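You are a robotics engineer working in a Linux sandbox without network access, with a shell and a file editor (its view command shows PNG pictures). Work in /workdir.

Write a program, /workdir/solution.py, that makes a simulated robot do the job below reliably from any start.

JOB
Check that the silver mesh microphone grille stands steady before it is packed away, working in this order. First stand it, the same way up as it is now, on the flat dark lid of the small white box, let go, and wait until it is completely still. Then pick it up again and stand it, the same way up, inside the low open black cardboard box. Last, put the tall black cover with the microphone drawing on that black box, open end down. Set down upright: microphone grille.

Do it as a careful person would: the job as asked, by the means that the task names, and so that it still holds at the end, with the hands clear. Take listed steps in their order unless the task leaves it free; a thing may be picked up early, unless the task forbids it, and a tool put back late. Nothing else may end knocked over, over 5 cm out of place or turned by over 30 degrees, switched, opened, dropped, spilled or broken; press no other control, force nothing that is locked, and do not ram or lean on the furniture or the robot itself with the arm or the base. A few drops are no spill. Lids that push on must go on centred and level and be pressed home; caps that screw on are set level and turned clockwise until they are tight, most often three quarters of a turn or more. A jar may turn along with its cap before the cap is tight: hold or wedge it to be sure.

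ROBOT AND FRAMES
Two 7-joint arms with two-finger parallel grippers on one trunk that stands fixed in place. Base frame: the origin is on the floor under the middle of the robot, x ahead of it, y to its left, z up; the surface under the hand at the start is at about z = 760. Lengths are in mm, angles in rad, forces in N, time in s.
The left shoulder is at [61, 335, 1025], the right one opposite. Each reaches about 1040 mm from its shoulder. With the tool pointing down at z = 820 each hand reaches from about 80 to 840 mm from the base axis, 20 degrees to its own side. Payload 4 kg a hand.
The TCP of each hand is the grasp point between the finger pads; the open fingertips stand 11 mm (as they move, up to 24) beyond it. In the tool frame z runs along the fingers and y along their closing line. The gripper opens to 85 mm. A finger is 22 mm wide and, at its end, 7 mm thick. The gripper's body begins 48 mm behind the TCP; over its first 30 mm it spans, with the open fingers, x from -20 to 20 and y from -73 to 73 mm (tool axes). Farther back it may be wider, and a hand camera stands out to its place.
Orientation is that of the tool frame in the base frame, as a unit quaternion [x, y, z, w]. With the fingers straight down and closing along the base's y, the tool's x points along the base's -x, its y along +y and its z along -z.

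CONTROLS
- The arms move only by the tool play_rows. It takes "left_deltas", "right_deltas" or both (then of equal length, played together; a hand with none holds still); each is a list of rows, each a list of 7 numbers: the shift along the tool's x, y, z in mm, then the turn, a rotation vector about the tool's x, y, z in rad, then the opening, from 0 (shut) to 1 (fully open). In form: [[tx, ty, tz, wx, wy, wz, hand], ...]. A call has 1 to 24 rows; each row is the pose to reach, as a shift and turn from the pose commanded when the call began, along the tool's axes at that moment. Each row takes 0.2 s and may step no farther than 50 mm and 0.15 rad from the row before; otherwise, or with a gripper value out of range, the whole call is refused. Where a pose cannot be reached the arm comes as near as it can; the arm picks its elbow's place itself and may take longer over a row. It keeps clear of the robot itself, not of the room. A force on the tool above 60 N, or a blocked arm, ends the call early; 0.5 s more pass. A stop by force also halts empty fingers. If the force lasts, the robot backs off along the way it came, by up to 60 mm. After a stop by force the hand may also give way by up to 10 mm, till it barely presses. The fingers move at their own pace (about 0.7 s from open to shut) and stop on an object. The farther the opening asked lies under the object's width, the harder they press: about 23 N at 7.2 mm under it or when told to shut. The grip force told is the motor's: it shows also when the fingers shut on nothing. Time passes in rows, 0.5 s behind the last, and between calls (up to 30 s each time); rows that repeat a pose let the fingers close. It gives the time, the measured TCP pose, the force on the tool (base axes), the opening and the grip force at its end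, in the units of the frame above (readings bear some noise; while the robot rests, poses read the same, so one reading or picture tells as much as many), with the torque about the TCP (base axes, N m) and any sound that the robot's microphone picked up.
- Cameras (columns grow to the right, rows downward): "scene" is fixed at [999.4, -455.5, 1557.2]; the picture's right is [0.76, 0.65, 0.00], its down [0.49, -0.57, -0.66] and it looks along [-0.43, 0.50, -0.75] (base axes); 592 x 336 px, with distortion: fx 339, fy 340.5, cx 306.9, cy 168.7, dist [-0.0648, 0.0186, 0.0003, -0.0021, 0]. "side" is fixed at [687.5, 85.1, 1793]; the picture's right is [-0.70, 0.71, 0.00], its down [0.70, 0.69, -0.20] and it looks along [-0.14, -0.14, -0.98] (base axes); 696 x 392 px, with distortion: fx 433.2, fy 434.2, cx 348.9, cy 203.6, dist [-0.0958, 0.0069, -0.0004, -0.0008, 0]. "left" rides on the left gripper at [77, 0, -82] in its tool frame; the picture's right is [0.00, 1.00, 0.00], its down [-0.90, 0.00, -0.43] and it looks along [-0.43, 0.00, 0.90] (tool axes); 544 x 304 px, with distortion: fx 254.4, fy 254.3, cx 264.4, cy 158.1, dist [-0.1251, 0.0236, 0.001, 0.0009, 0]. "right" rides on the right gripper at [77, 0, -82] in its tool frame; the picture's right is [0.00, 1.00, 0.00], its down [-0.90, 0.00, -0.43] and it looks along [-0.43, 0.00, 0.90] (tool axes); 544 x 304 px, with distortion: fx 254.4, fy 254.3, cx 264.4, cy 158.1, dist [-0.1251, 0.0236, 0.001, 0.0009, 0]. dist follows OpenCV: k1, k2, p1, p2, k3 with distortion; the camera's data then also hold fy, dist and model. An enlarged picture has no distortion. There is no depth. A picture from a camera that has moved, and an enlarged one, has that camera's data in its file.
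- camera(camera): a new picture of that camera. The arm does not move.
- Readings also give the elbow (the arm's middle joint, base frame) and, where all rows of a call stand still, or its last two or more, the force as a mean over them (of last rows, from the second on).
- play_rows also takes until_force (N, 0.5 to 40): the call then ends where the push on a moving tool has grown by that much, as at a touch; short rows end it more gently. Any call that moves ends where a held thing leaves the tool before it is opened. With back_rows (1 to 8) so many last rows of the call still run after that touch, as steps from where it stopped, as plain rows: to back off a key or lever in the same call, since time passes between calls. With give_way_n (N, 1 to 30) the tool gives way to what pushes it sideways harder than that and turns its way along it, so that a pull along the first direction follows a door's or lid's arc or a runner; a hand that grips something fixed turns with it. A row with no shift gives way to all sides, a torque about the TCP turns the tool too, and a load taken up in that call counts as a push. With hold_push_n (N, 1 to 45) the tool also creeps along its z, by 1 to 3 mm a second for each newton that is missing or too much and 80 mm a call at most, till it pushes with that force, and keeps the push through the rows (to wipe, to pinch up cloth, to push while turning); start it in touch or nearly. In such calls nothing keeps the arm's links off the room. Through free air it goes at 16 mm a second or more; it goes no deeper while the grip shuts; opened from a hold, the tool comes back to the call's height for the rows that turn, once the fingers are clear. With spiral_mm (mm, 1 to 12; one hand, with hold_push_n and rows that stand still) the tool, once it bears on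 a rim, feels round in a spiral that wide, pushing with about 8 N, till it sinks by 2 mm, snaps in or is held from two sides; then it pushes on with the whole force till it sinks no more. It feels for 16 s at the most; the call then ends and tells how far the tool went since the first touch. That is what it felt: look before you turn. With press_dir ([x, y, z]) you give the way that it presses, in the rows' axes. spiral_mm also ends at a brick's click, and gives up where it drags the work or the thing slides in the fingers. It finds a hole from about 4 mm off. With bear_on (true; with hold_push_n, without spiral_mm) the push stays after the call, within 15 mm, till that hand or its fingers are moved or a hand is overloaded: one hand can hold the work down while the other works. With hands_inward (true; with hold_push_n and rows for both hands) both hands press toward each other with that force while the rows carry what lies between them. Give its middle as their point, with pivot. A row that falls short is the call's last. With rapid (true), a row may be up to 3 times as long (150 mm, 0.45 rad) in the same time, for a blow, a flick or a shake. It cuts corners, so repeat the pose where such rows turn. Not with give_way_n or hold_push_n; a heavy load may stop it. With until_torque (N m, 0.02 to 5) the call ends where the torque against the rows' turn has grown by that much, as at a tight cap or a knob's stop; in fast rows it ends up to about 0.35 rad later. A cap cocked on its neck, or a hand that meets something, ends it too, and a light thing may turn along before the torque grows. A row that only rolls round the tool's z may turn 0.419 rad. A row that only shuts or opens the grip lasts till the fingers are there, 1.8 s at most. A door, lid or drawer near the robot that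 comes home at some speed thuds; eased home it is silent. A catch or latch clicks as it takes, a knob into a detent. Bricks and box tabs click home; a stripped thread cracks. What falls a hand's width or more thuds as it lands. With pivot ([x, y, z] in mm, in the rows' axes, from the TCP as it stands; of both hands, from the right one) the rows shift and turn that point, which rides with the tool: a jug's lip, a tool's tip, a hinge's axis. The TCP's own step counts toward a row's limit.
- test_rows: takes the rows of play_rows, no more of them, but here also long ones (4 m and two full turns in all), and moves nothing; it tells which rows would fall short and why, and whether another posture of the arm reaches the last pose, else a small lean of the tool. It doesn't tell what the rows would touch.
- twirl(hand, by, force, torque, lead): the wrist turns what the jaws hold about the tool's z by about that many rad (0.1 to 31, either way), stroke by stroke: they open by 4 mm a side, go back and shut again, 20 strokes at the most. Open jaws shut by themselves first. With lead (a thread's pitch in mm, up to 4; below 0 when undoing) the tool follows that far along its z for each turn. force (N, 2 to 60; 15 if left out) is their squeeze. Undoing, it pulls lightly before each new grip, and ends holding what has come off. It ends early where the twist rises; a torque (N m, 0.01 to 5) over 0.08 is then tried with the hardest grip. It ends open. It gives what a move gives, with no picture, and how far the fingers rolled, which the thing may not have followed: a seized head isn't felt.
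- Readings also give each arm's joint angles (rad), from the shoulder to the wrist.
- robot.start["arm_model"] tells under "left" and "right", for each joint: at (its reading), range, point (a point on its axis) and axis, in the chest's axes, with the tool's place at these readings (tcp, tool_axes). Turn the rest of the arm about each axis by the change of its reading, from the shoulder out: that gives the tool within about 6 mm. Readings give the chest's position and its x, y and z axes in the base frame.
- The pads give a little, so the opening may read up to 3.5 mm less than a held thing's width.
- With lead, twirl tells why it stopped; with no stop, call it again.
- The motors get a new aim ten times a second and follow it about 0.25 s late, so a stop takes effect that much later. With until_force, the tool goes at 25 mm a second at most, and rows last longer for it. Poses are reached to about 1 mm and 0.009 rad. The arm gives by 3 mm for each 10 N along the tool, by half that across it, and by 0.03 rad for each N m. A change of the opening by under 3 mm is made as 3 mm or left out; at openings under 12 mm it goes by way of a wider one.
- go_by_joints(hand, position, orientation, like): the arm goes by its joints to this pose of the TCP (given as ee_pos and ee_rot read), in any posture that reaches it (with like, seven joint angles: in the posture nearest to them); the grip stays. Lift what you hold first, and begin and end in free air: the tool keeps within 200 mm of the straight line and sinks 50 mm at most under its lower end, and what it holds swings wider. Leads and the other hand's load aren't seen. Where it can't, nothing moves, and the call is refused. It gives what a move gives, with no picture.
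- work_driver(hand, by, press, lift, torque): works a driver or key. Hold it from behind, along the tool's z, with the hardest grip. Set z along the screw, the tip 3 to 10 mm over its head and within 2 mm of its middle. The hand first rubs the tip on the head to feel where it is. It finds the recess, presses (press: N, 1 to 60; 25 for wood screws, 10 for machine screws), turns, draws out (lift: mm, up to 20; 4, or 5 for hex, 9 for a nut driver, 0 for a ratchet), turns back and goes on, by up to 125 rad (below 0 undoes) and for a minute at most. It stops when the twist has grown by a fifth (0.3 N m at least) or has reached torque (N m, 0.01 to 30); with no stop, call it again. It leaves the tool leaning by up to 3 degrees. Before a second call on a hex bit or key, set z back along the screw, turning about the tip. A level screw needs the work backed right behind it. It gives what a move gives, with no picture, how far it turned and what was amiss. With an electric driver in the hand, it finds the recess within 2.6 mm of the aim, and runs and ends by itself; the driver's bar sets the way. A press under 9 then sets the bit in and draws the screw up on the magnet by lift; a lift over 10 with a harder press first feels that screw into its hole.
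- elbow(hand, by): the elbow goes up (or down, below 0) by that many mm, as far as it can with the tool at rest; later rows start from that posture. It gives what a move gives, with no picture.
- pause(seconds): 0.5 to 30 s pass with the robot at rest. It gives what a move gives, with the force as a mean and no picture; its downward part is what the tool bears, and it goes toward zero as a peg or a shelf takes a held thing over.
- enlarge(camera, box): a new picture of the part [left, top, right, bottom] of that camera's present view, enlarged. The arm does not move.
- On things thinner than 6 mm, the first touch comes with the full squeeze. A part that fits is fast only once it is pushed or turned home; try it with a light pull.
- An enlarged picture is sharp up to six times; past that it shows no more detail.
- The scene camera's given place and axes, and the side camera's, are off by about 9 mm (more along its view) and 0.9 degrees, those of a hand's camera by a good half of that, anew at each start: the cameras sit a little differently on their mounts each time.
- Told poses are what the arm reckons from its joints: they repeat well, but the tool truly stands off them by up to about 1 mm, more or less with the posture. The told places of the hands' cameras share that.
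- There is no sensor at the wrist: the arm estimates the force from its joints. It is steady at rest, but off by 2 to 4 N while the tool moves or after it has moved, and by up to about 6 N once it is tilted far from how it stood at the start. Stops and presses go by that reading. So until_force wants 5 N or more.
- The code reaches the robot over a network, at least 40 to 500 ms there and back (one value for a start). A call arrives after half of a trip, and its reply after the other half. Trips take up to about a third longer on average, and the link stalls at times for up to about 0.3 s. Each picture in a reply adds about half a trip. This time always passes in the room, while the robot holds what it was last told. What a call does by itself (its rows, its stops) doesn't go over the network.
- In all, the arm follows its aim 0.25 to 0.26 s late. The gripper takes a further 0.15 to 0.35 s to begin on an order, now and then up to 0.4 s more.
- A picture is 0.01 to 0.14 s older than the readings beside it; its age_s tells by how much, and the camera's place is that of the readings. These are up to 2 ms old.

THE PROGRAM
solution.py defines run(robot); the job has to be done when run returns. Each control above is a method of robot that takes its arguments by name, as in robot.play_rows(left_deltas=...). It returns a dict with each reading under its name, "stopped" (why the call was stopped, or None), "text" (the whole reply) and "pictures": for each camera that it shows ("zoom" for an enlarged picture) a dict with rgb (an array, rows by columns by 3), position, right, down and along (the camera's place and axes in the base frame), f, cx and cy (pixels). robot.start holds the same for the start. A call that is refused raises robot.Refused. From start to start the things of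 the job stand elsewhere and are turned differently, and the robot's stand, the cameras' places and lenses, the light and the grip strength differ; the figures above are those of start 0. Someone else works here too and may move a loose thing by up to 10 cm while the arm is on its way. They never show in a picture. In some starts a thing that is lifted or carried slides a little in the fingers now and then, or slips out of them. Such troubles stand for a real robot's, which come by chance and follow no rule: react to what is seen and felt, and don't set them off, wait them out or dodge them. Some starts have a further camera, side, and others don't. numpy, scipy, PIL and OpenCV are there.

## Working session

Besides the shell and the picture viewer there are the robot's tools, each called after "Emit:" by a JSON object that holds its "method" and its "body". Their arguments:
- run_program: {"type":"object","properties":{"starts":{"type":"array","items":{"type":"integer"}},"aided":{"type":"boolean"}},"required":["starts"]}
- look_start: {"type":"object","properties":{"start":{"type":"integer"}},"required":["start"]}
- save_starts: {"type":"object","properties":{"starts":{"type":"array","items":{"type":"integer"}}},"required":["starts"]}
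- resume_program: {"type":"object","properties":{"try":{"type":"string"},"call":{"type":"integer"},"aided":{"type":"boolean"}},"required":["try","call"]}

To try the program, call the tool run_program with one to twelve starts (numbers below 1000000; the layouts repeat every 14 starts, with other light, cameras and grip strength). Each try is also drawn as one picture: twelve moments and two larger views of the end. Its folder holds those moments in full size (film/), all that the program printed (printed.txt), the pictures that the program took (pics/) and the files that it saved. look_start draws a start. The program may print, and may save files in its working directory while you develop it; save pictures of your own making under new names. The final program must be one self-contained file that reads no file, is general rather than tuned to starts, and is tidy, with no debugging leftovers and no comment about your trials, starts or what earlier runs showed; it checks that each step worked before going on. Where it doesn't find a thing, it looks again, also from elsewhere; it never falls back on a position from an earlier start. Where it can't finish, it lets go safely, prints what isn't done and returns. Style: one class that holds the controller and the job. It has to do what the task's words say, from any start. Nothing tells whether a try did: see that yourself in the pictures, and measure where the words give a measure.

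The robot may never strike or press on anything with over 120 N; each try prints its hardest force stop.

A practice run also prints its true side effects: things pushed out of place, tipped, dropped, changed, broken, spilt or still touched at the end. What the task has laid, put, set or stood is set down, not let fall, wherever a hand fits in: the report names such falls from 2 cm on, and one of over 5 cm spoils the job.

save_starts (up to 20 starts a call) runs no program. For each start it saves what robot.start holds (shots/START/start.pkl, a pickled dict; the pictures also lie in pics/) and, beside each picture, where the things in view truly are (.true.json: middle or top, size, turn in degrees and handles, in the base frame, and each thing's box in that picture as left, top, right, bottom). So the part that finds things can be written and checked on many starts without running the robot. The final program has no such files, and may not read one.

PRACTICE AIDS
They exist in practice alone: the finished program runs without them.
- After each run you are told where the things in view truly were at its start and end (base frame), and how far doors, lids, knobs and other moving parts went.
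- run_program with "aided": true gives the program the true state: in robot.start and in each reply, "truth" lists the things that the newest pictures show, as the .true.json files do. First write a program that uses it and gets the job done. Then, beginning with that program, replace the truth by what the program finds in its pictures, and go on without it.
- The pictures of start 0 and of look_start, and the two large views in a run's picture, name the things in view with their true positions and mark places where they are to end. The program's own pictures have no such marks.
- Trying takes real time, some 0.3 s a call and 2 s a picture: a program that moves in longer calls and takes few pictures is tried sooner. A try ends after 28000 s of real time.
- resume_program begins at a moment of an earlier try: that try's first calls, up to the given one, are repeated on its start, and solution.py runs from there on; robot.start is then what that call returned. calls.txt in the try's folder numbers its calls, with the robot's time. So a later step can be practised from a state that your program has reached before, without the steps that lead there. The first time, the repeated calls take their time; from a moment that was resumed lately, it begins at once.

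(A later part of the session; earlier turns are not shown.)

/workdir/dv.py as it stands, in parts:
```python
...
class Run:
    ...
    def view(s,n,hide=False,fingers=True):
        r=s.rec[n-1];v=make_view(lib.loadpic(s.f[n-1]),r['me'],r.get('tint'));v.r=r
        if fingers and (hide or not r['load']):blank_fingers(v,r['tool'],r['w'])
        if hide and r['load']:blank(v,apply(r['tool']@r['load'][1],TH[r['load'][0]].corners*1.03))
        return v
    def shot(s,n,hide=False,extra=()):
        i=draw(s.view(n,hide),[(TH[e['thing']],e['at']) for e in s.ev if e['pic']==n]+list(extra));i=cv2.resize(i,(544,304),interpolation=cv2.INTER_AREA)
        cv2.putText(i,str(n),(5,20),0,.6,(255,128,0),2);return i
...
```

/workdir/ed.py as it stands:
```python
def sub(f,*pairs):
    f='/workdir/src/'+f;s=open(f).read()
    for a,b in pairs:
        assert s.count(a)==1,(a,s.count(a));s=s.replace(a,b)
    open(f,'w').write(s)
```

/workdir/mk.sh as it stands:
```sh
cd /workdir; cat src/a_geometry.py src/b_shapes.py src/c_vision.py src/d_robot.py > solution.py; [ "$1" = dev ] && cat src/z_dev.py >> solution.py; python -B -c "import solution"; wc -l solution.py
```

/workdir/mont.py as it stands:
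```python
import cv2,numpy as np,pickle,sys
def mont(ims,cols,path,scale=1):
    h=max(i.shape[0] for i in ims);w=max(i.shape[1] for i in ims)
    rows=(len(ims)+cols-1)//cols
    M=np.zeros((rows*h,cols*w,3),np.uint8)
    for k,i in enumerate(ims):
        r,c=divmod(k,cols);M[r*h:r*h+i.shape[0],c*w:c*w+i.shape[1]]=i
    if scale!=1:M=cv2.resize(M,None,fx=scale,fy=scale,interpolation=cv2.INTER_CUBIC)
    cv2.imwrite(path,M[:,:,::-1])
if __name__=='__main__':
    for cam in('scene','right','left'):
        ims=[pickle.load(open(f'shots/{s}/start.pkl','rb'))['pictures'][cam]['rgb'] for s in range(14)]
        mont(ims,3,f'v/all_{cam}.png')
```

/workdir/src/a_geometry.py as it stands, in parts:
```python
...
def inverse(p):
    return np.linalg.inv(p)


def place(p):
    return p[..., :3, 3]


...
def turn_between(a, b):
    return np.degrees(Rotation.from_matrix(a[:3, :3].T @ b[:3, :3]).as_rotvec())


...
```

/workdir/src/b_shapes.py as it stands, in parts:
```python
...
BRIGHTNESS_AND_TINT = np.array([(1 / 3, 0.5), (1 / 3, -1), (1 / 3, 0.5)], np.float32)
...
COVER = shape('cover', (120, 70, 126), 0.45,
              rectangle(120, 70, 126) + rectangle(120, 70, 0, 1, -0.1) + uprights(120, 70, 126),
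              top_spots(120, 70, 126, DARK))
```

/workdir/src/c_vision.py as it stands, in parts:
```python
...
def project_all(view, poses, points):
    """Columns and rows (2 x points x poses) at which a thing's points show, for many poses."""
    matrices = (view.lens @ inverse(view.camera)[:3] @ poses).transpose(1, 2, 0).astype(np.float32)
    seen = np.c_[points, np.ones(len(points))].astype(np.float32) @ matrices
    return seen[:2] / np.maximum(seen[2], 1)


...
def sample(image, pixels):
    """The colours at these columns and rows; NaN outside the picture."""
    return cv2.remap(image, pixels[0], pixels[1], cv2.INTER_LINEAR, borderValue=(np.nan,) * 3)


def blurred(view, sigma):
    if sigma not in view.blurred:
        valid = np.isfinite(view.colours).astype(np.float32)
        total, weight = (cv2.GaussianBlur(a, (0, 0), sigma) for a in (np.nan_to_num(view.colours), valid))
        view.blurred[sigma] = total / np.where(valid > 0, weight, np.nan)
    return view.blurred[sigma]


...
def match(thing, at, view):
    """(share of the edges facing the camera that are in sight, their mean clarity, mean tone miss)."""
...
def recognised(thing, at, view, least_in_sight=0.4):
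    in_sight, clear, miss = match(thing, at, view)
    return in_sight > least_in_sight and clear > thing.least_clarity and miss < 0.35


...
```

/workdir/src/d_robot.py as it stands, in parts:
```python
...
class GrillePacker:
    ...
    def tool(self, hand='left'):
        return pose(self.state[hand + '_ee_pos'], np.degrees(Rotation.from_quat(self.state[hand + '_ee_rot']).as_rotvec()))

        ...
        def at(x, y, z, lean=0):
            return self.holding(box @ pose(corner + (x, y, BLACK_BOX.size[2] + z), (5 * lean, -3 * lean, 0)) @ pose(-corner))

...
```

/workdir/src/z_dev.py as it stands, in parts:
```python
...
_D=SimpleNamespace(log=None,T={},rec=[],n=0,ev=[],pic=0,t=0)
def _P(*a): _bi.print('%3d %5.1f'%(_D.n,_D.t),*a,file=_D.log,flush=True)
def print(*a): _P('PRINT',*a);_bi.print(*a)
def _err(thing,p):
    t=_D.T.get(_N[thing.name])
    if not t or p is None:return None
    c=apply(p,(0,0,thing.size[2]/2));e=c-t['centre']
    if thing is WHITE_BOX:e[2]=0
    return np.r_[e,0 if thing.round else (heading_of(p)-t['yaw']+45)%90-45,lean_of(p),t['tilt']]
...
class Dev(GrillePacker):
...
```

```bash
cd /workdir && cat src/d_robot.py | head -420
```

```text
# ---------------------------------------------------------------- the arm and its grasps

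SHOULDER = np.array([61.0, 335.0, 1025.0])
UPPER_ARM, FOREARM, HAND = 421.0, 314.0, 310.0
FULLY_OPEN = 85.0
CRUISE = 970.0
TILTS = (55, 60, 50, 65, 45, 70)
BOX_FLOOR = 4.0
DESK_MIDDLE, DESK_REACH = np.array([610.0, 20.0, DESK]), (450, 420)
LOOKOUTS = (((420, 150, 1090), -110, 20), ((380, 20, 1080), -55, 35), ((370, 130, 1070), 15, 30),
            ((640, -130, 1020), -5, 55), ((600, 40, 1040), -25, 52))
HAND_OUTLINE = np.array([(0, y, z) for z, half in ((20, 42), (-20, 50), (-50, 70), (-80, 70), (-120, 45), (-170, 45))
                         for y in (-half, 0, half)])


def strain(tool):
    """Zero where the left arm, elbow up, holds this tool pose with ease; else roughly by how much not."""
    wrist = apply(tool, (0, 0, -HAND))
    span = np.linalg.norm(wrist - SHOULDER)
    out = (wrist - SHOULDER) / span
    raised = (UP - out * out[2]) / np.linalg.norm(out[:2])
    along = (UPPER_ARM ** 2 - FOREARM ** 2 + span ** 2) / (2 * span)
    forearm = (span - along) * out - raised * np.sqrt(max(0, UPPER_ARM ** 2 - along ** 2))
    bend = np.degrees(np.arccos(forearm @ tool[:3, 2] / np.linalg.norm(forearm)))
    excess = (span - 715, 300 - span, 190 - wrist[0], 3 * (bend - 100), 3 * (abs(heading_of(tool) + 60) - 95))
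    return np.maximum(excess, 0).sum()


def standoff(tool, back, up, right=0):
    """A pose drawn back from another, along its level heading."""
    return shifted(tool, apply(level((0, 0, 0), heading_of(tool)), (-back, -right, up)))


def close_by(a, b):
    return np.linalg.norm((place(a) - place(b))[:2]) < 170 and np.linalg.norm(turn_between(a, b)) < 30


def facing_away(at):
    """The same box pose, with its x axis pointing away from the shoulder."""
    return at if at[:3, 0] @ (place(at) - SHOULDER) > 0 else at @ level((0, 0, 0), 180)


def bearing(at):
    """The heading from the shoulder to a pose."""
    dx, dy, _ = place(at) - SHOULDER
    return np.degrees(np.arctan2(dy, dx))


def band_grasp(tilt):
    """The tool's pose, in the grille's frame, with the pads on its widest part."""
    return aimed((0, 0, 24), 0, tilt) @ pose((0, 0, -8.7))


def collar_grasp(tilt):
    """The pads on the grille's collar, their lowest corners at its lower edge."""
    return aimed((1, 0, 47.5), 0, tilt) @ pose((11, 0, -23.7))


def cover_grasp(tilt):
    """The pads on the cover's sides, reaching over its near top edge."""
    return aimed((-COVER.size[0] / 2, 0, COVER.size[2]), 0, tilt) @ pose((0, 0, 26))


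class GrillePacker:
    """The controller and the job.  A step that goes wrong raises RuntimeError and is tried anew."""

    def __init__(self, robot):
        self.robot = robot
        self.state = dict(robot.start)
        self.aim = {hand: self.tool(hand) for hand in ('left', 'right')}
        self.opening = FULLY_OPEN
        self.first_picture = robot.start['pictures']['left']
        first_view = make_view(self.first_picture, pose())
        blank_fingers(first_view, self.tool(), self.state['left_grip_width'])
        self.mount = inverse(self.tool()) @ first_view.told
        self.mount_error = pose()
        self.desk_tint = first_view.desk_tone[1]
        self.calibration_views = [first_view]
        self.overview = []
        self.known = {}
        self.load = None

    # ------------------------------------------------------------ moving

    def call(self, control, **arguments):
        reply = getattr(self.robot, control)(**arguments)
        self.state.update(reply)
        return reply

    def tool(self, hand='left'):
        return pose(self.state[hand + '_ee_pos'], np.degrees(Rotation.from_quat(self.state[hand + '_ee_rot']).as_rotvec()))

    def rows(self, poses, hand='left'):
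        opening = self.opening / FULLY_OPEN if hand == 'left' else 1.0
        aim = self.aim[hand]
        return {hand + '_deltas': [np.r_[place(inverse(aim) @ p), np.radians(turn_between(aim, p)), opening].tolist()
                                   for p in poses]}

    def reaches(self, poses):
        return 'left hand would fall short' not in self.robot.test_rows(**self.rows(poses))

    def try_move(self, target, step=40, turn=7, hand='left', **options):
        """Goes straight to a pose, so many mm and degrees a row at most; tells whether it got there."""
        start = self.aim[hand]
        count = int(np.ceil(max(apart(start, target) / step, np.linalg.norm(turn_between(start, target)) / turn, 1)))
        way = [between(start, target, (i + 1) / count) for i in range(count)]
        for first in range(0, count, 24):
            leg = way[first:first + 24]
            reply = self.call('play_rows', **self.rows(leg, hand), **options)
            tool = self.tool(hand)
            if reply['stopped'] or apart(tool, leg[-1]) > 4 or np.linalg.norm(turn_between(tool, leg[-1])) > 2:
                self.aim[hand] = tool
                return False
            self.aim[hand] = between(leg[-1], tool, 0.4)
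        return True

    def move(self, target, **options):
        if not self.try_move(target, **options):
            raise RuntimeError('the hand did not get through: %s' % (self.state['stopped'] or 'out of reach'))

    def grip(self, opening):
        self.opening = opening
        self.call('play_rows', **self.rows([self.aim['left']]))
        return self.state['left_grip_width']

    def rise(self, height=CRUISE):
        """Goes up to a height, and a little back where straight up is out of reach."""
        aim = self.aim['left']
        climb = height - place(aim)[2]
        if climb > 2:
            self.try_move(min((standoff(aim, back * climb, climb) for back in (0, 0.15, 0.3)), key=strain))

    def carry(self, target):
        """Goes up, across and down to a pose; unless it is close by, over all that stands on the desk."""
        start = self.aim['left']
        height = max(place(start)[2], place(target)[2], 0 if close_by(start, target) else CRUISE)
        self.rise(height)
        self.move(shifted(target, (height - place(target)[2]) * UP), step=30, turn=6)
        if place(target)[2] < height - 2:
            self.move(target, step=25)

    def swing(self, target):
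        """Takes the empty hand to a pose, the arm ending with elbow up and wrist unwound."""
        if close_by(self.aim['left'], target):
            return self.carry(target)
        self.rise()
        self.leave_far_side()
        over = standoff(target, max(place(target)[0] - 640, 0), max(CRUISE + 20 - place(target)[2], 0))
        like = [-np.radians(bearing(over @ pose((0, 0, -HAND)))), 0.6, 0, 1.7, 0, 0, 0]
        try:
            self.call('go_by_joints', hand='left', position=place(over).tolist(), like=like,
                      orientation=Rotation.from_matrix(over[:3, :3]).as_quat().tolist())
            self.aim['left'] = self.tool()
        except self.robot.Refused:
            self.move(over)
        if apart(self.aim['left'], target) > 3:
            self.move(target)

    def leave_far_side(self):
        """Draws the hand back from the crowded far side of the desk."""
        aim = self.aim['left']
        if place(aim)[0] > 660:
            self.move(standoff(aim, place(aim)[0] - 640, max(CRUISE + 20 - place(aim)[2], 0)))

    # ------------------------------------------------------------ looking

    def look(self, thing=None, at=None):
        """A view from the hand, enlarged round a thing if one is given; a load that is not that thing is left out."""
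        width, height = self.first_picture['rgb'].shape[1::-1]
        half = np.array([width, height]) / 2
        zoom = 1
        if thing is not None:
            points = apply(inverse(self.tool() @ self.mount @ self.mount_error) @ at, thing.corners)
            pixels = cv2.projectPoints(points, np.zeros(3), np.zeros(3), lens_of(self.first_picture),
                                       np.array(self.first_picture['dist']))[0][:, 0]
            zoom = np.clip(np.min(2 * half / (np.ptp(pixels, axis=0) * 1.15 + 10)), 1, 6)
        if zoom < 1.3:
            picture = self.call('camera', camera='left')['pictures']['left']
        else:
            middle = np.clip((pixels.min(0) + pixels.max(0)) / 2, half / zoom, 2 * half - half / zoom)
            box = [int(n) for n in (*(middle - half / zoom), *(middle + half / zoom))]
            picture = self.call('enlarge', camera='left', box=box)['pictures']['zoom']
        view = make_view(picture, self.mount_error, self.desk_tint)
        if not self.load or self.load.thing is not thing:
            blank_fingers(view, self.tool(), self.state['left_grip_width'])
            if self.load:
                blank(view, apply(self.tool() @ self.load.held, self.load.thing.edges.reshape(-1, 3) * 1.04))
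        return view

    def calibrate(self, views):
        self.calibration_views += views
        self.mount_error = mount_error(self.calibration_views)
        for view in self.calibration_views:
            view.camera = view.told @ self.mount_error

    def survey(self, sidestep=0):
        self.overview = [] if self.known or sidestep else self.calibration_views[:1]
        self.grip(FULLY_OPEN)
        views = []
        for position, heading, tilt in LOOKOUTS:
            self.swing(aimed(np.add(position, (0, sidestep, 0)), heading, tilt))
            views.append(self.look())
        self.overview += views
        self.calibrate(views if len(self.calibration_views) < 12 else [])

    def spot(self, thing, guess, reach=120):
        """Looks from where the hand is for a thing within reach of a guess; its pose, or None."""
        wide = self.look()
        for candidate in candidates(thing, [wide], place(guess), (reach, reach), 5)[:3]:
            turn = (heading_of(candidate) - heading_of(guess) + 90) % 180 - 90
            candidate = level(place(candidate), heading_of(guess) + (0 if thing.round else turn))
            close = self.look(thing, candidate)
            found = refine(thing, candidate, [close], (1.5, 1.5, 0, 0, 0, 0 if thing.round else 1.5))
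            if recognised(thing, found, close):
                self.known[thing.name] = found
                return found
        return None

    def search(self, thing):
        """Looks the whole desk over, from ever other places, until the thing is recognised."""
        for sidestep in (0, 60, -60):
            if sidestep or not self.overview:
                self.survey(sidestep)
            for guess in candidates(thing, self.overview, DESK_MIDDLE, DESK_REACH, 8)[:3]:
                view = max(self.overview[-len(LOOKOUTS):], key=lambda v: edge_merit(thing, guess[None], [v])[0])
                self.swing(view.told @ inverse(self.mount))
                found = self.spot(thing, guess, 18)
                if found is not None:
                    return found
        raise RuntimeError('the %s was not found' % thing.name)

    def find(self, thing, viewpoint):
        """Goes to viewpoint(the thing's pose) and measures the thing from there."""
        guess = self.known.get(thing.name)
        for _ in range(4):
            guess = self.search(thing) if guess is None else guess
            self.swing(viewpoint(guess))
            found = self.spot(thing, guess)
            if found is None:
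                self.overview = []
                del self.known[thing.name]
            elif apart(found, guess) < 15:
                return found
            guess = found
        raise RuntimeError('the %s does not stay in sight' % thing.name)

    def check_load(self):
        """Measures how the load now lies in the fingers."""
        load = self.load
        if abs(self.state['left_grip_width'] - load.width) > 6:
            raise RuntimeError('the %s slipped out' % load.thing.name)
        guess = self.tool() @ load.held
        view = self.look(load.thing, guess)
        freedom = np.array([1.5, 0.7, 1.5, 0, 2, 0 if load.thing.round else 0.5])
        found = refine_widely(load.thing, guess, view, freedom, (3, 1, 3, 1, 4, 1))
        if not recognised(load.thing, found, view):
            raise RuntimeError('the %s does not show in the fingers' % load.thing.name)
        if load.thing.round and apart(found, guess) < 3.5 and np.linalg.norm(turn_between(found, guess)) < 4:
            return guess
        load.held = inverse(self.tool()) @ found
        return found

    # ------------------------------------------------------------ picking and placing

    def take(self, thing, at, grasp, opening, width, squeeze):
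        """Picks up the thing standing at a pose, looking again at each stage of the way down."""
        self.grip(opening)
        for back, up, slack in ((10, 50, 12), (0, 0, 3)):
            self.move(standoff(at @ grasp, back, up), step=30 if up else 10, **({} if up else {'until_force': 10}))
            seen = self.spot(thing, at, 30)
            if seen is None or apart(seen, at) > slack:
                raise RuntimeError('the %s has moved' % thing.name)
            at = seen
        if abs(self.grip(width - squeeze) - width) > 2.5 or self.state['left_grasp_force'] < 2:
            raise RuntimeError('the %s is not gripped' % thing.name)
        held = inverse(self.tool()) @ at
        held[1, 3] = 0
        self.load = SimpleNamespace(thing=thing, held=held, width=width, origin=at, release=min(width + 7, FULLY_OPEN))
        self.move(shifted(self.aim['left'], 12 * UP), step=6)
        if place(self.check_load())[2] < place(at)[2] + 6:
            raise RuntimeError('the %s did not come up' % thing.name)

    def holding(self, at):
        """The tool pose that puts the load at a pose."""
        return at @ inverse(self.load.held)

    def glance(self, box, goal, back, up, right):
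        """Measures a box anew, from a place where the load does not hide it."""
        self.carry(standoff(self.holding(goal), back, up, right))
        self.check_load()
        at = self.spot(box, self.known[box.name])
        if at is None:
            raise RuntimeError('the %s is gone from its place' % box.name)
        return at

    def bring_over(self, box, goal_on, height):
        """Carries the grille to some height over its goal on a box, making sure that the box is still there."""
        at, agreed = self.known[box.name], False
        for _ in range(4):
            self.carry(self.holding(shifted(goal_on(at), height * UP)))
            self.check_load()
            view = self.look(box, at)
            seen = refine(box, at, [view], (1.5, 1.5, 0, 0, 0, 1))
            if agreed or (recognised(box, seen, view, 0.2) and apart(seen, at) < 2.5):
                return goal_on(at)
            seen = self.glance(box, goal_on(at), 110, height + 30, 90)
            at, agreed = seen, apart(seen, at) < 3
        raise RuntimeError('the %s keeps moving' % box.name)

    def set_down(self, at):
        """Lowers the load, held over its place, till it is felt to stand there, and lets go."""
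        self.move(self.holding(shifted(at, 10 * UP)), step=8, turn=3, until_force=8)
        self.check_load()
        for _ in range(3):
            self.try_move(self.holding(shifted(at, -7 * UP)), step=2, turn=2, until_force=5)
            touched = self.state['stopped']
            if abs(place(self.check_load())[2] - place(at)[2]) < 4.5 and touched:
                return self.let_go(at)
        raise RuntimeError('the %s did not come down on its place' % self.load.thing.name)

    def let_go(self, at):
        self.known[self.load.thing.name] = at
        self.grip(self.load.release)
        self.load = None
        self.move(shifted(self.aim['left'], 25 * UP), step=8)

    # ------------------------------------------------------------ the job

    def plan_grille(self, at, grasp, goal):
        """The grille's pose, turned to the heading best for taking it to a goal, and the grasp."""
        cover = self.known.get(COVER.name)

        def cost(option):
            heading, tilt = option
            tool = level(place(at), heading) @ grasp(tilt)
            crowding = 0
            if cover is not None:
                outside = np.abs(apply(inverse(cover) @ tool, HAND_OUTLINE)[:, :2]) - COVER.size[:2] / 2
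                crowding = max(0, 30 - np.linalg.norm(np.maximum(outside, 0), axis=1).min())
            strains = strain(tool) + strain(standoff(tool, 50, CRUISE - place(tool)[2])) + strain(goal @ grasp(tilt))
            return 5 * strains + 10 * crowding + abs(heading - heading_of(goal)) + 3 * abs(tilt - TILTS[0])

        heading, tilt = min(product(heading_of(goal) + np.arange(-130, 70, 10), TILTS), key=cost)
        return level(place(at), heading), grasp(tilt)

    def take_grille(self, grasp, goal, opening, width):
        def viewpoint(at):
            at, tool = self.plan_grille(at, grasp, goal)
            return standoff(at @ tool, 50, CRUISE - 15 - place(at @ tool)[2])

        at, tool = self.plan_grille(self.find(GRILLE, viewpoint), grasp, goal)
        self.take(GRILLE, at, tool, opening, width, 4)

    def box_viewpoint(self, box):
        return standoff(aimed(place(box), bearing(box), TILTS[0]), 100, 180)

    def stand_on_lid(self):
        on_lid = lambda box: level(place(box) + WHITE_BOX.size[2] * UP, bearing(box))
        goal = on_lid(self.find(WHITE_BOX, self.box_viewpoint))
        self.calibrate([self.look()])
        self.take_grille(band_grasp, goal, 66, 47.4)
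        self.load.release = 64
        goal = self.bring_over(WHITE_BOX, on_lid, 35)
        self.set_down(goal)
        self.move(standoff(self.aim['left'], 40, 40), step=20)
        self.wait_till_still(goal)

    def wait_till_still(self, goal):
        before = None
        for _ in range(8):
            self.call('pause', seconds=2)
            now = self.spot(GRILLE, goal, 36)
            if now is None:
                break
            if before is not None and apart(before, now) < 0.4:
                return
            before = now
        raise RuntimeError('the grille does not stand still on the lid')

    def stand_in_box(self):
        def in_box(box):
            return facing_away(box) @ pose((-15, 0, BOX_FLOOR))

        goal = in_box(self.find(BLACK_BOX, self.box_viewpoint))
        self.take_grille(collar_grasp, goal, 48, 31.4)
        goal = self.bring_over(BLACK_BOX, in_box, 60)
        self.set_down(goal)
        self.grip(FULLY_OPEN)
        box = self.find(BLACK_BOX, self.box_viewpoint)
        self.calibrate([self.look()])
        grille = self.spot(GRILLE, goal, 36)
        if grille is None or np.any(np.abs(place(inverse(box) @ grille)[:2]) > (32, 8)):
            raise RuntimeError('the grille does not stand in the black box')

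    def plan_cover(self, at, box):
        """The cover's pose, turned to the end best for taking it to the box, and the grasp."""
        def cost(option):
            grasp = cover_grasp(option[1])
            tool = option[0] @ grasp
            strains = strain(tool) + strain(standoff(tool, 20, 120)) + strain(shifted(box @ grasp, 70 * UP))
            return strains + abs(option[1] - TILTS[0])

        at, tilt = min(product((at, at @ level((0, 0, 0), 180)), TILTS), key=cost)
        return at, cover_grasp(tilt)

    def cover_box(self):
        box = facing_away(self.find(BLACK_BOX, self.box_viewpoint))
        found = self.find(COVER, lambda at: standoff(np.matmul(*self.plan_cover(at, box)), 20, 120))
        self.take(COVER, *self.plan_cover(found, box), FULLY_OPEN, 70.2, 2.7)
        self.load.release = FULLY_OPEN
        for _ in range(4):
            box = self.glance(BLACK_BOX, box, 120, 100, 150)
            self.carry(standoff(self.holding(box), 100, 100))
            self.move(self.holding(shifted(box, 72 * UP)), step=25)
            if self.fit_cover(box):
                break
            self.move(shifted(self.aim['left'], (place(box)[2] + 72 - place(self.check_load())[2]) * UP), step=8)
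        else:
```

```bash
cd /workdir && cat src/d_robot.py | tail -n +421; cat src/z_dev.py; cat dv.py
```

```text
            raise RuntimeError('the cover does not go over the box')
        seated = self.tool() @ self.load.held
        self.let_go(level(np.r_[place(seated)[:2], DESK + BOX_FLOOR], heading_of(seated)))
        self.move(standoff(self.aim['left'], 50, 45))
        view = self.look()
        cover = refine(COVER, self.known[COVER.name], [view], (2, 2, 3, 2, 2, 2))
        if not recognised(COVER, cover, view) or apart(cover, self.known[COVER.name]) > 6 or lean_of(cover) > 4:
            raise RuntimeError('the cover does not sit on the box')

    def fit_cover(self, box):
        """Hooks one corner of the cover over the box, levels it and slides it home; tells whether it went."""
        corner = np.array([-56, -31, 0.0])

        def at(x, y, z, lean=0):
            return self.holding(box @ pose(corner + (x, y, BLACK_BOX.size[2] + z), (5 * lean, -3 * lean, 0)) @ pose(-corner))

        self.check_load()
        self.move(at(-3.5, -3, 7, lean=1), step=8, turn=2)
        self.check_load()
        held = self.load.held
        for target, step, turn in ((at(-3.5, -3, -3, lean=1), 3, 1), (at(2, 2, -3, lean=1), 1.5, 1),
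                                   (at(1.2, 1.2, -4), 1.5, 0.8), (at(0.3, 0.3, -16), 3, 1)):
            if not self.try_move(target, step=step, turn=turn, until_force=7):
                return False
        self.check_load()
        if apart(held, self.load.held) > 4:
            return False
        self.try_move(at(0.3, 0.3, BOX_FLOOR - BLACK_BOX.size[2] - 3), step=4, turn=1, until_force=6)
        return place(self.check_load())[2] < DESK + BOX_FLOOR + 3

    def recover(self):
        """Puts a load that is still held back where it stood, and takes the hand clear."""
        if self.load and abs(self.call('pause', seconds=0.5)['left_grip_width'] - self.load.width) < 6 \
                and self.state['left_grasp_force'] > 2:
            origin = self.load.origin
            try:
                if np.linalg.norm(place(self.tool() @ self.load.held)[:2] - place(origin)[:2]) > 15:
                    self.carry(self.holding(shifted(origin, 40 * UP)))
                self.try_move(self.holding(shifted(origin, -UP)), step=5, turn=3, until_force=6)
                self.let_go(origin)
            except RuntimeError as trouble:
                print('While putting it back:', trouble)
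        self.load = None
        self.grip(max(self.opening, min(self.state['left_grip_width'] + 7, FULLY_OPEN)))
        self.try_move(shifted(self.aim['left'], 30 * UP), step=10)

    def attempt(self, step):
        for _ in range(5):
            try:
                step()
                return True
            except (RuntimeError, self.robot.Refused) as trouble:
                print('Setback:', trouble)
                self.recover()
        return False

    def prepare(self):
        self.move(aimed((420, -400, 1330), 160, -45), hand='right')
        for thing in (WHITE_BOX, BLACK_BOX, COVER, GRILLE):
            if thing.name not in self.known:
                self.search(thing)

    def withdraw(self):
        self.rise()
        self.leave_far_side()

    def run(self):
        steps = ((self.prepare, 'finding the things'),
                 (self.stand_on_lid, 'standing the grille on the white box'),
                 (self.stand_in_box, 'standing the grille in the black box'),
                 (self.cover_box, 'putting the cover on the black box'))
        for number, (step, _) in enumerate(steps):
            if not self.attempt(step):
                print('Not done:', '; '.join(name for _, name in steps[number:]))
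                break
        else:
            print('Done: the grille stood steady and is packed under its cover.')
        self.attempt(self.withdraw)


def run(robot):
    GrillePacker(robot).run()


import pickle as _pk, traceback as _tb, builtins as _bi
np.set_printoptions(precision=1,suppress=True,linewidth=200)
_N={'grille':'microphone grille','cover':'microphone box lid','white box':'cable box lid','black box':'microphone box'}
_D=SimpleNamespace(log=None,T={},rec=[],n=0,ev=[],pic=0,t=0)
def _P(*a): _bi.print('%3d %5.1f'%(_D.n,_D.t),*a,file=_D.log,flush=True)
def print(*a): _P('PRINT',*a);_bi.print(*a)
def _err(thing,p):
    t=_D.T.get(_N[thing.name])
    if not t or p is None:return None
    c=apply(p,(0,0,thing.size[2]/2));e=c-t['centre']
    if thing is WHITE_BOX:e[2]=0
    return np.r_[e,0 if thing.round else (heading_of(p)-t['yaw']+45)%90-45,lean_of(p),t['tilt']]
_rec=recognised
def recognised(thing,at,view,*a):
    r=_rec(thing,at,view,*a);e=_err(thing,at);m=match(thing,at,view)
    _P('   see' if r else '   NOT',thing.name,'pic',_D.pic,place(at),'err',e,'m %.2f %.2f %.2f'%m)
    _D.ev.append(dict(pic=_D.pic,thing=thing.name,at=at,err=e,m=m,ok=r,where=[f.name for f in _tb.extract_stack()[-6:-1]]));return r
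class Dev(GrillePacker):
    def call(s,control,**k):
        r=super().call(control,**k);_D.n+=1;_D.t=r.get('time_s',_D.t)
        for t in r.get('truth',[]):
            if 'centre' in t and t['name'] in _N.values():
                o=_D.T.get(t['name'])
                if o and not s.load and np.linalg.norm(np.subtract(o['centre'],t['centre']))>6:_P('MOVED',t['name'],o['centre'],o['yaw'],'->',t['centre'],t['yaw'],t['tilt'])
                _D.T[t['name']]=t
        if control in('camera','enlarge'):
            _D.pic+=1;_D.rec.append(dict(tool=s.tool(),w=s.state['left_grip_width'],T=dict(_D.T),load=s.load and (s.load.thing.name,s.load.held),me=s.mount_error,tint=s.desk_tint,n=_D.n))
        elif 'right_deltas' not in k:
            extra=[l for l in r['text'].split('\n') if not l.startswith(('left_','right_','time','chest','truth','stopped')) and 'joints allow' not in l]
            T=s.tool();_P(control[:4],place(T),'az %.0f t %.0f'%(heading_of(T),180-lean_of(T)),'F',r.get('left_ft_force'),'w',r.get('left_grip_width'),r.get('left_grasp_force'),'q',np.array(r.get('left_joint angles')),'el %.0f'%r['left_elbow'][2],('STOP '+r['stopped'][:90]) if r['stopped'] else '',extra or '')
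        return r
    def reaches(s,p): _D.n+=1;return super().reaches(p)
    def calibrate(s,v):
        super().calibrate(v);_P('cal',np.round(place(s.mount_error),2).tolist(),np.round(turn_between(pose(),s.mount_error),2).tolist())
    def attempt(s,step): _P('=====',step.__name__);return super().attempt(step)
def run(robot):
    _D.log=open('log.txt','w')
    try:Dev(robot).run()
    finally:_pk.dump((_D.rec,_D.ev),open('rec.pkl','wb'))
import glob,json,time,pickle
exec(''.join(open(f'/workdir/src/{n}.py').read() for n in('a_geometry','b_shapes','c_vision')))
import lib,cal
from mont import mont
np.set_printoptions(precision=2,suppress=True,linewidth=170)
MOUNT=pose((77,0,-82));a=np.radians(25.5);MOUNT[:3,:3]=np.array([[0,1,0],[-np.cos(a),0,-np.sin(a)],[-np.sin(a),0,np.cos(a)]]).T
def lv(path,opening=85):
    p=lib.loadpic(path);c=pose(p['position']);c[:3,:3]=np.column_stack([p['right'],p['down'],p['along']])
    v=make_view(p,pose());blank_fingers(v,c@inverse(MOUNT),opening);return v
def truth(k):
    T={}
    for f in glob.glob(f'shots/{k}/pics/*.true.json')+glob.glob(f'shots/{k}/*.true.json'):
        d=json.load(open(f))
        for t in (d if isinstance(d,list) else d.get('things',[])):
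            if 'centre' in t:T[t['name']]=t
    return T
NAMES={'grille':'microphone grille','cover':'microphone box lid','white box':'cable box lid','black box':'microphone box'}
def draw(view,items=(),scale=1):
    i=lib.gam(np.clip(np.nan_to_num(np.exp(view.colours)-12,nan=255),0,255).astype(np.uint8))
    i=cv2.resize(i,None,fx=scale,fy=scale,interpolation=cv2.INTER_CUBIC)
    for th,p in items:
        c=clarity(th,p[None],view,.5)[:,0];px=(project(view,apply(p,th.edges))+.5)*scale-.5
        for s,v in zip(px,c):
            if np.isfinite(v):
                for u in s:cv2.circle(i,(int(u[0]*16),int(u[1]*16)),12,(0,255,0) if v>.45 else (255,255,0) if v>.3 else (255,0,0),-1,cv2.LINE_AA,4)
    return i
class Run:
    def __init__(s,name):
        s.d=glob.glob(f'/workdir/runs/{name}*')[0];s.rec,s.ev=pickle.load(open(s.d+'/rec.pkl','rb'))
        s.f=[f for f in sorted(glob.glob(s.d+'/pics/*.png')) if not f.split('/')[-1].startswith('000')]
    def view(s,n,hide=False,fingers=True):
        r=s.rec[n-1];v=make_view(lib.loadpic(s.f[n-1]),r['me'],r.get('tint'));v.r=r
        if fingers and (hide or not r['load']):blank_fingers(v,r['tool'],r['w'])
        if hide and r['load']:blank(v,apply(r['tool']@r['load'][1],TH[r['load'][0]].corners*1.03))
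        return v
    def shot(s,n,hide=False,extra=()):
        i=draw(s.view(n,hide),[(TH[e['thing']],e['at']) for e in s.ev if e['pic']==n]+list(extra));i=cv2.resize(i,(544,304),interpolation=cv2.INTER_AREA)
        cv2.putText(i,str(n),(5,20),0,.6,(255,128,0),2);return i
TH={t.name:t for t in(GRILLE,WHITE_BOX,BLACK_BOX,COVER)}

def tpose(r,th):
    t=r['T'][NAMES[th.name]];return level(np.r_[t['centre'][:2],t['foot_top_z'][0]],t['yaw']+90),t['tilt']
```

```bash
cd /workdir && cat > t5.py <<'E'
from dv import *
R=Run('013_start15');R2=Run('013_start18')
ims=[R.shot(69),R.shot(70)]
for e in R2.ev:
    if not e['ok'] and e['thing']=='cover': print(e['pic'],e['m'],e['err']);n=e['pic']
ims+= [R2.shot(n-1),R2.shot(n)]
mont(ims,2,'v/a.png')
for r,k in((R,70),(R2,n)):
    v=r.view(k);at=[e for e in r.ev if e['pic']==k][0]['at']
    tone = sample(blurred(v, 2.0), project_all(v, at[None], COVER.spots)) @ BRIGHTNESS_AND_TINT - v.desk_tone
    print(tone[:,0].T,v.desk_tone)
E
python t5.py
```

```text
64 (np.float64(1.0), np.float32(0.6328995), np.float64(0.49270708296034066)) [-0.39 -0.91 -0.87  0.08  0.47  0.  ]
76 (np.float64(1.0), np.float32(0.6214061), np.float64(0.5145817438761393)) [-0.72 -2.35 -2.03  0.92  2.02  0.  ]
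86 (np.float64(1.0), np.float32(0.5961932), np.float64(0.5058964835272896)) [-0.82 -2.29 -2.09  0.67  2.3   0.  ]
96 (np.float64(1.0), np.float32(0.6029765), np.float64(0.5039033253987629)) [-0.39 -1.72 -1.14  0.66  2.    0.  ]
106 (np.float64(1.0), np.float32(0.5920676), np.float64(0.48886284298366967)) [-0.83 -2.25 -1.05  0.27  1.72  0.  ]
[[-0.08 -0.    0.1  -0.2  -0.16 -0.09 -0.32 -0.28 -0.27]
 [ 0.01  0.02  0.03  0.01  0.03  0.03  0.02  0.02  0.04]] [4.2  0.01]
[[-0.14 -0.08  0.02 -0.23 -0.15 -0.1  -0.29 -0.27 -0.29]
 [-0.    0.03  0.03  0.01  0.03  0.04  0.02  0.03  0.04]] [ 4.01 -0.01]
```

View /workdir/v/a.png

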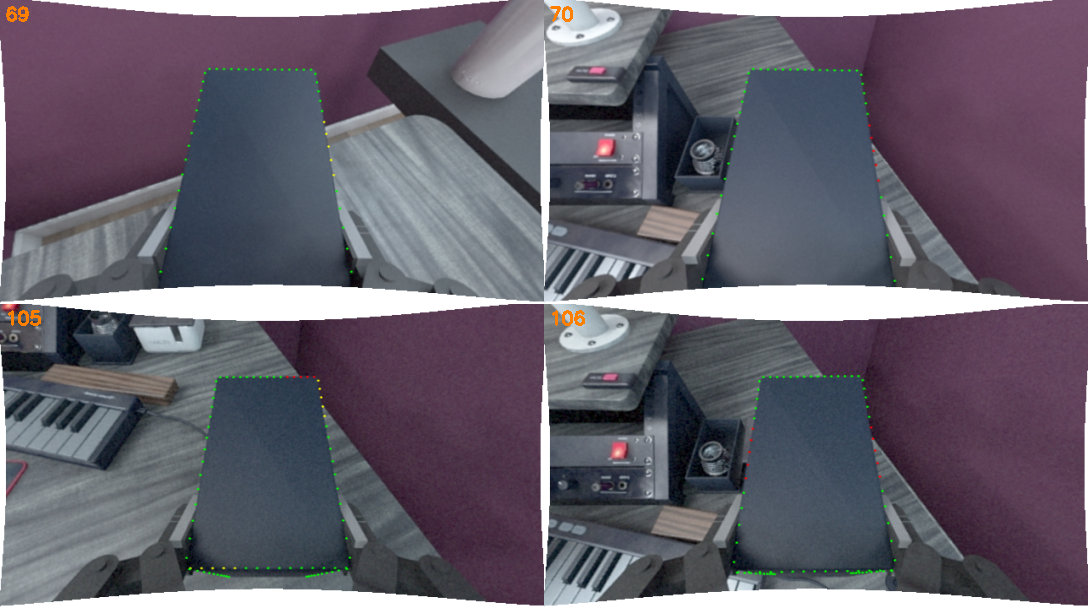

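```bash
cd /workdir && python - <<'E'
from ed import sub
sub('c_vision.py',("""    return in_sight > least_in_sight and clear > thing.least_clarity and miss < 0.35
""","""    return in_sight > least_in_sight and clear > thing.least_clarity + 0.25 * np.clip(miss - 0.3, 0, 0.4)
"""))
sub('d_robot.py',("""        if not recognised(load.thing, found, view):
            raise RuntimeError('the %s does not show""","""        if match(load.thing, found, view)[1] < 0.9 * load.thing.least_clarity:
            raise RuntimeError('the %s does not show"""))
E
cat >> src/z_dev.py <<'E'
_cl=Dev.check_load
def _check(s):
    th=s.load.thing;g=s.tool()@s.load.held;r=_cl(s)
    _P('   load',th.name,'pic',_D.pic,place(r),'err',_err(th,r),'shift',place(inverse(g)@r),turn_between(g,r));_D.ev.append(dict(pic=_D.pic,thing=th.name,at=r,err=_err(th,r),m=(0,0,0),ok=True,where=['load']));return r
Dev.check_load=_check
E
sh mk.sh dev; python -c "
import json,glob
f=glob.glob('shots/0/pics/*scene*.true.json')+glob.glob('shots/0/*scene*.true.json');d=json.load(open(f[0]))
for t in (d if isinstance(d,list) else d['things']):
    if 'micro' in t['name'] or 'cable box' in t['name']:print(t)"
```

```text
901 solution.py
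{'name': 'microphone grille', 'centre': [462.0, 9.0, 787.0], 'size': [48.0, 46.0, 55.0], 'yaw': -81.0, 'tilt': 0, 'foot_top_z': [760.0, 815.0], 'box': [269, 153, 284, 172]}
{'name': 'cable box lid', 'centre': [868.0, -88.0, 807.0], 'size': [102.0, 87.0, 8.0], 'yaw': -112.0, 'tilt': 0, 'foot_top_z': [803.0, 811.0], 'box': [342, 238, 398, 287]}
{'name': 'microphone box', 'top': [893.0, 5.0, 764.0], 'size': [54.0, 100.0], 'yaw': -115.0}
{'name': 'microphone box lid', 'centre': [480.0, -93.0, 823.0], 'size': [71.0, 122.0, 126.0], 'yaw': -113.0, 'tilt': 0, 'foot_top_z': [760.0, 886.0], 'box': [233, 145, 276, 211]}
{'name': 'microphone box', 'centre': [893.0, 5.0, 785.0], 'size': [70.0, 120.0, 50.0], 'yaw': -115.0, 'tilt': 0, 'foot_top_z': [760.0, 810.0], 'box': [372, 219, 423, 276]}
```

Emit:
{"method": "run_program", "body": {"starts": [15,18], "aided": true}}

```text
start 15: the program ran to its end; ended at 386 s after 294 calls; force stops 0; side effects: none; picture: runs/014_start15/film.png
truly, at the start (base frame, mm): microphone grille middle [332.0, 6.0, 787.0], turned 163.0 degrees; cable box lid middle [868.0, -138.0, 807.0], turned -112.0 degrees; microphone box top [893.0, -45.0, 764.0], turned -115.0 degrees; microphone box lid middle [488.0, -244.0, 823.0], turned -22.0 degrees; microphone box middle [893.0, -45.0, 785.0], turned -115.0 degrees; music keyboard cord middle [621.0, -137.0, 768.0]; top c piano key middle [662.0, -4.0, 783.0], turned to -0.0 degrees (shut 0.0, open 4.0); high b piano key middle [671.0, 13.0, 783.0], turned to -0.0 degrees (shut 0.0, open 4.0); high a piano key middle [681.0, 33.0, 783.0], turned to -0.0 degrees (shut 0.0, open 4.0); high g piano key middle [693.0, 50.0, 783.0], turned to -0.0 degrees (shut 0.0,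 open 4.0); sticky note middle [834.0, 251.0, 1002.0], turned -112.0 degrees; high a sharp piano key middle [697.0, 8.0, 787.0], turned to -0.0 degrees (shut 0.0, open 4.0); high f piano key middle [709.0, 64.0, 783.0], turned to -0.0 degrees (shut 0.0, open 4.0); high g sharp piano key middle [710.0, 25.0, 787.0], turned to -0.0 degrees (shut 0.0, open 4.0); high e piano key middle [720.0, 79.0, 783.0], turned to -0.0 degrees (shut 0.0, open 4.0); high f sharp piano key middle [722.0, 41.0, 787.0], turned to -0.0 degrees (shut 0.0, open 4.0)
truly, at the end (base frame, mm): microphone grille middle [878.0, -38.0, 791.0], turned -129.0 degrees; cable box lid middle [868.0, -138.0, 807.0], turned -112.0 degrees; microphone box top [893.0, -45.0, 764.0], turned -115.0 degrees; microphone box lid middle [523.0, -225.0, 823.0], turned -23.0 degrees; microphone box middle [893.0, -45.0, 785.0], turned -115.0 degrees; music keyboard cord middle [621.0, -137.0, 768.0]; top c piano key middle [662.0, -4.0, 783.0], turned to -0.0 degrees (shut 0.0, open 4.0); high b piano key middle [671.0, 13.0, 783.0], turned to -0.0 degrees (shut 0.0, open 4.0); high a sharp piano key middle [697.0, 8.0, 787.0], turned to -0.0 degrees (shut 0.0, open 4.0); high a piano key middle [681.0, 33.0, 783.0], turned to -0.0 degrees (shut 0.0, open 4.0); high g sharp piano key middle [710.0, 25.0, 787.0], turned to -0.0 degrees (shut 0.0, open 4.0); high g piano key middle [693.0, 50.0, 783.0], turned to -0.0 degrees (shut 0.0, open 4.0); high f sharp piano key middle [722.0, 41.0, 787.0], turned to -0.0 degrees (shut 0.0, open 4.0); wooden palm rest middle [773.0, -19.0, 770.0], turned -124.0 degrees; high f piano key middle [709.0, 64.0, 783.0], turned to -0.0 degrees (shut 0.0, open 4.0); high e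 piano key middle [720.0, 79.0, 783.0], turned to -0.0 degrees (shut 0.0, open 4.0)
truly, parts that move: top c piano key turns from 0 (shut) to 4 (open) degrees: -0 at the start, -0 to -0 on the way, -0 at the end; high b piano key turns from 0 (shut) to 4 (open) degrees: -0 at the start, -0 to -0 on the way, -0 at the end; high a piano key turns from 0 (shut) to 4 (open) degrees: -0 at the start, -0 to -0 on the way, -0 at the end; high g piano key turns from 0 (shut) to 4 (open) degrees: -0 at the start, -0 to -0 on the way, -0 at the end; high a sharp piano key turns from 0 (shut) to 4 (open) degrees: -0 at the start, -0 to -0 on the way, -0 at the end; high f piano key turns from 0 (shut) to 4 (open) degrees: -0 at the start, -0 to -0 on the way, -0 at the end; high g sharp piano key turns from 0 (shut) to 4 (open) degrees: -0 at the start, -0 to -0 on the way, -0 at the end; high e piano key turns from 0 (shut) to 4 (open) degrees: -0 at the start, -0 to -0 on the way, -0 at the end
Setback: the black box is gone from its place
Setback: the black box is gone from its place
Setback: the hand did not get through: out of reach
While putting it back: the hand did not get through: out of reach
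Setback: the black box is gone from its place
Setback: the black box is gone from its place
Not done: putting the cover on the black box

start 18: the program ran to its end; ended at 590 s after 361 calls; force stops 0; side effects: none; picture: runs/014_start18/film.png
truly, at the start (base frame, mm): microphone grille middle [356.0, 57.0, 787.0], turned -65.0 degrees; cable box lid middle [918.0, -138.0, 807.0], turned -112.0 degrees; microphone box top [943.0, -45.0, 764.0], turned -115.0 degrees; microphone box lid middle [543.0, -155.0, 823.0], turned 66.0 degrees; microphone box middle [943.0, -45.0, 785.0], turned -115.0 degrees; earphone case lid middle [480.0, 400.0, 779.0], turned to -0.0 degrees (shut 0.0, open 120.0); earphone case middle [480.0, 400.0, 766.0], turned -90.0 degrees
truly, at the end (base frame, mm): microphone grille middle [931.0, -36.0, 791.0], turned -6.0 degrees; cable box lid middle [918.0, -138.0, 807.0], turned -112.0 degrees; microphone box top [946.0, -43.0, 764.0], turned -116.0 degrees; microphone box lid middle [544.0, -155.0, 823.0], turned 64.0 degrees; microphone box middle [946.0, -43.0, 785.0], turned -116.0 degrees; music keyboard cord middle [671.0, -137.0, 768.0]; top c piano key middle [712.0, -4.0, 783.0], turned to -0.0 degrees (shut 0.0, open 4.0); high b piano key middle [721.0, 13.0, 783.0], turned to -0.0 degrees (shut 0.0, open 4.0); high a sharp piano key middle [747.0, 8.0, 787.0], turned to -0.0 degrees (shut 0.0, open 4.0); high a piano key middle [731.0, 33.0, 783.0], turned to -0.0 degrees (shut 0.0, open 4.0); high g sharp piano key middle [760.0, 25.0, 787.0], turned to -0.0 degrees (shut 0.0, open 4.0); high g piano key middle [743.0, 50.0, 783.0], turned to -0.0 degrees (shut 0.0, open 4.0);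 high f sharp piano key middle [772.0, 41.0, 787.0], turned to -0.0 degrees (shut 0.0, open 4.0); high f piano key middle [759.0, 64.0, 783.0], turned to -0.0 degrees (shut 0.0, open 4.0); high e piano key middle [770.0, 79.0, 783.0], turned to -0.0 degrees (shut 0.0, open 4.0); wooden palm rest middle [823.0, -19.0, 770.0], turned -124.0 degrees
truly, parts that move: earphone case lid turns from 0 (shut) to 120 (open) degrees: -0 at the start, -0 to -0 on the way, -0 at the end; top c piano key turns from 0 (shut) to 4 (open) degrees: -0 at the start, -0 to -0 on the way, -0 at the end; high b piano key turns from 0 (shut) to 4 (open) degrees: -0 at the start, -0 to -0 on the way, -0 at the end; high a sharp piano key turns from 0 (shut) to 4 (open) degrees: -0 at the start, -0 to -0 on the way, -0 at the end; high a piano key turns from 0 (shut) to 4 (open) degrees: -0 at the start, -0 to -0 on the way, -0 at the end; high g sharp piano key turns from 0 (shut) to 4 (open) degrees: -0 at the start, -0 to -0 on the way, -0 at the end; high g piano key turns from 0 (shut) to 4 (open) degrees: -0 at the start, -0 to -0 on the way, -0 at the end; high f sharp piano key turns from 0 (shut) to 4 (open) degrees: -0 at the start, -0 to -0 on the way, -0 at the end
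Setback: the hand did not get through: out of reach
Setback: the hand did not get through: out of reach
Setback: the black box is gone from its place
Setback: the black box is gone from its place
Setback: the hand did not get through: out of reach
Setback: the hand did not get through: out of reach
Not done: putting the cover on the black box
```

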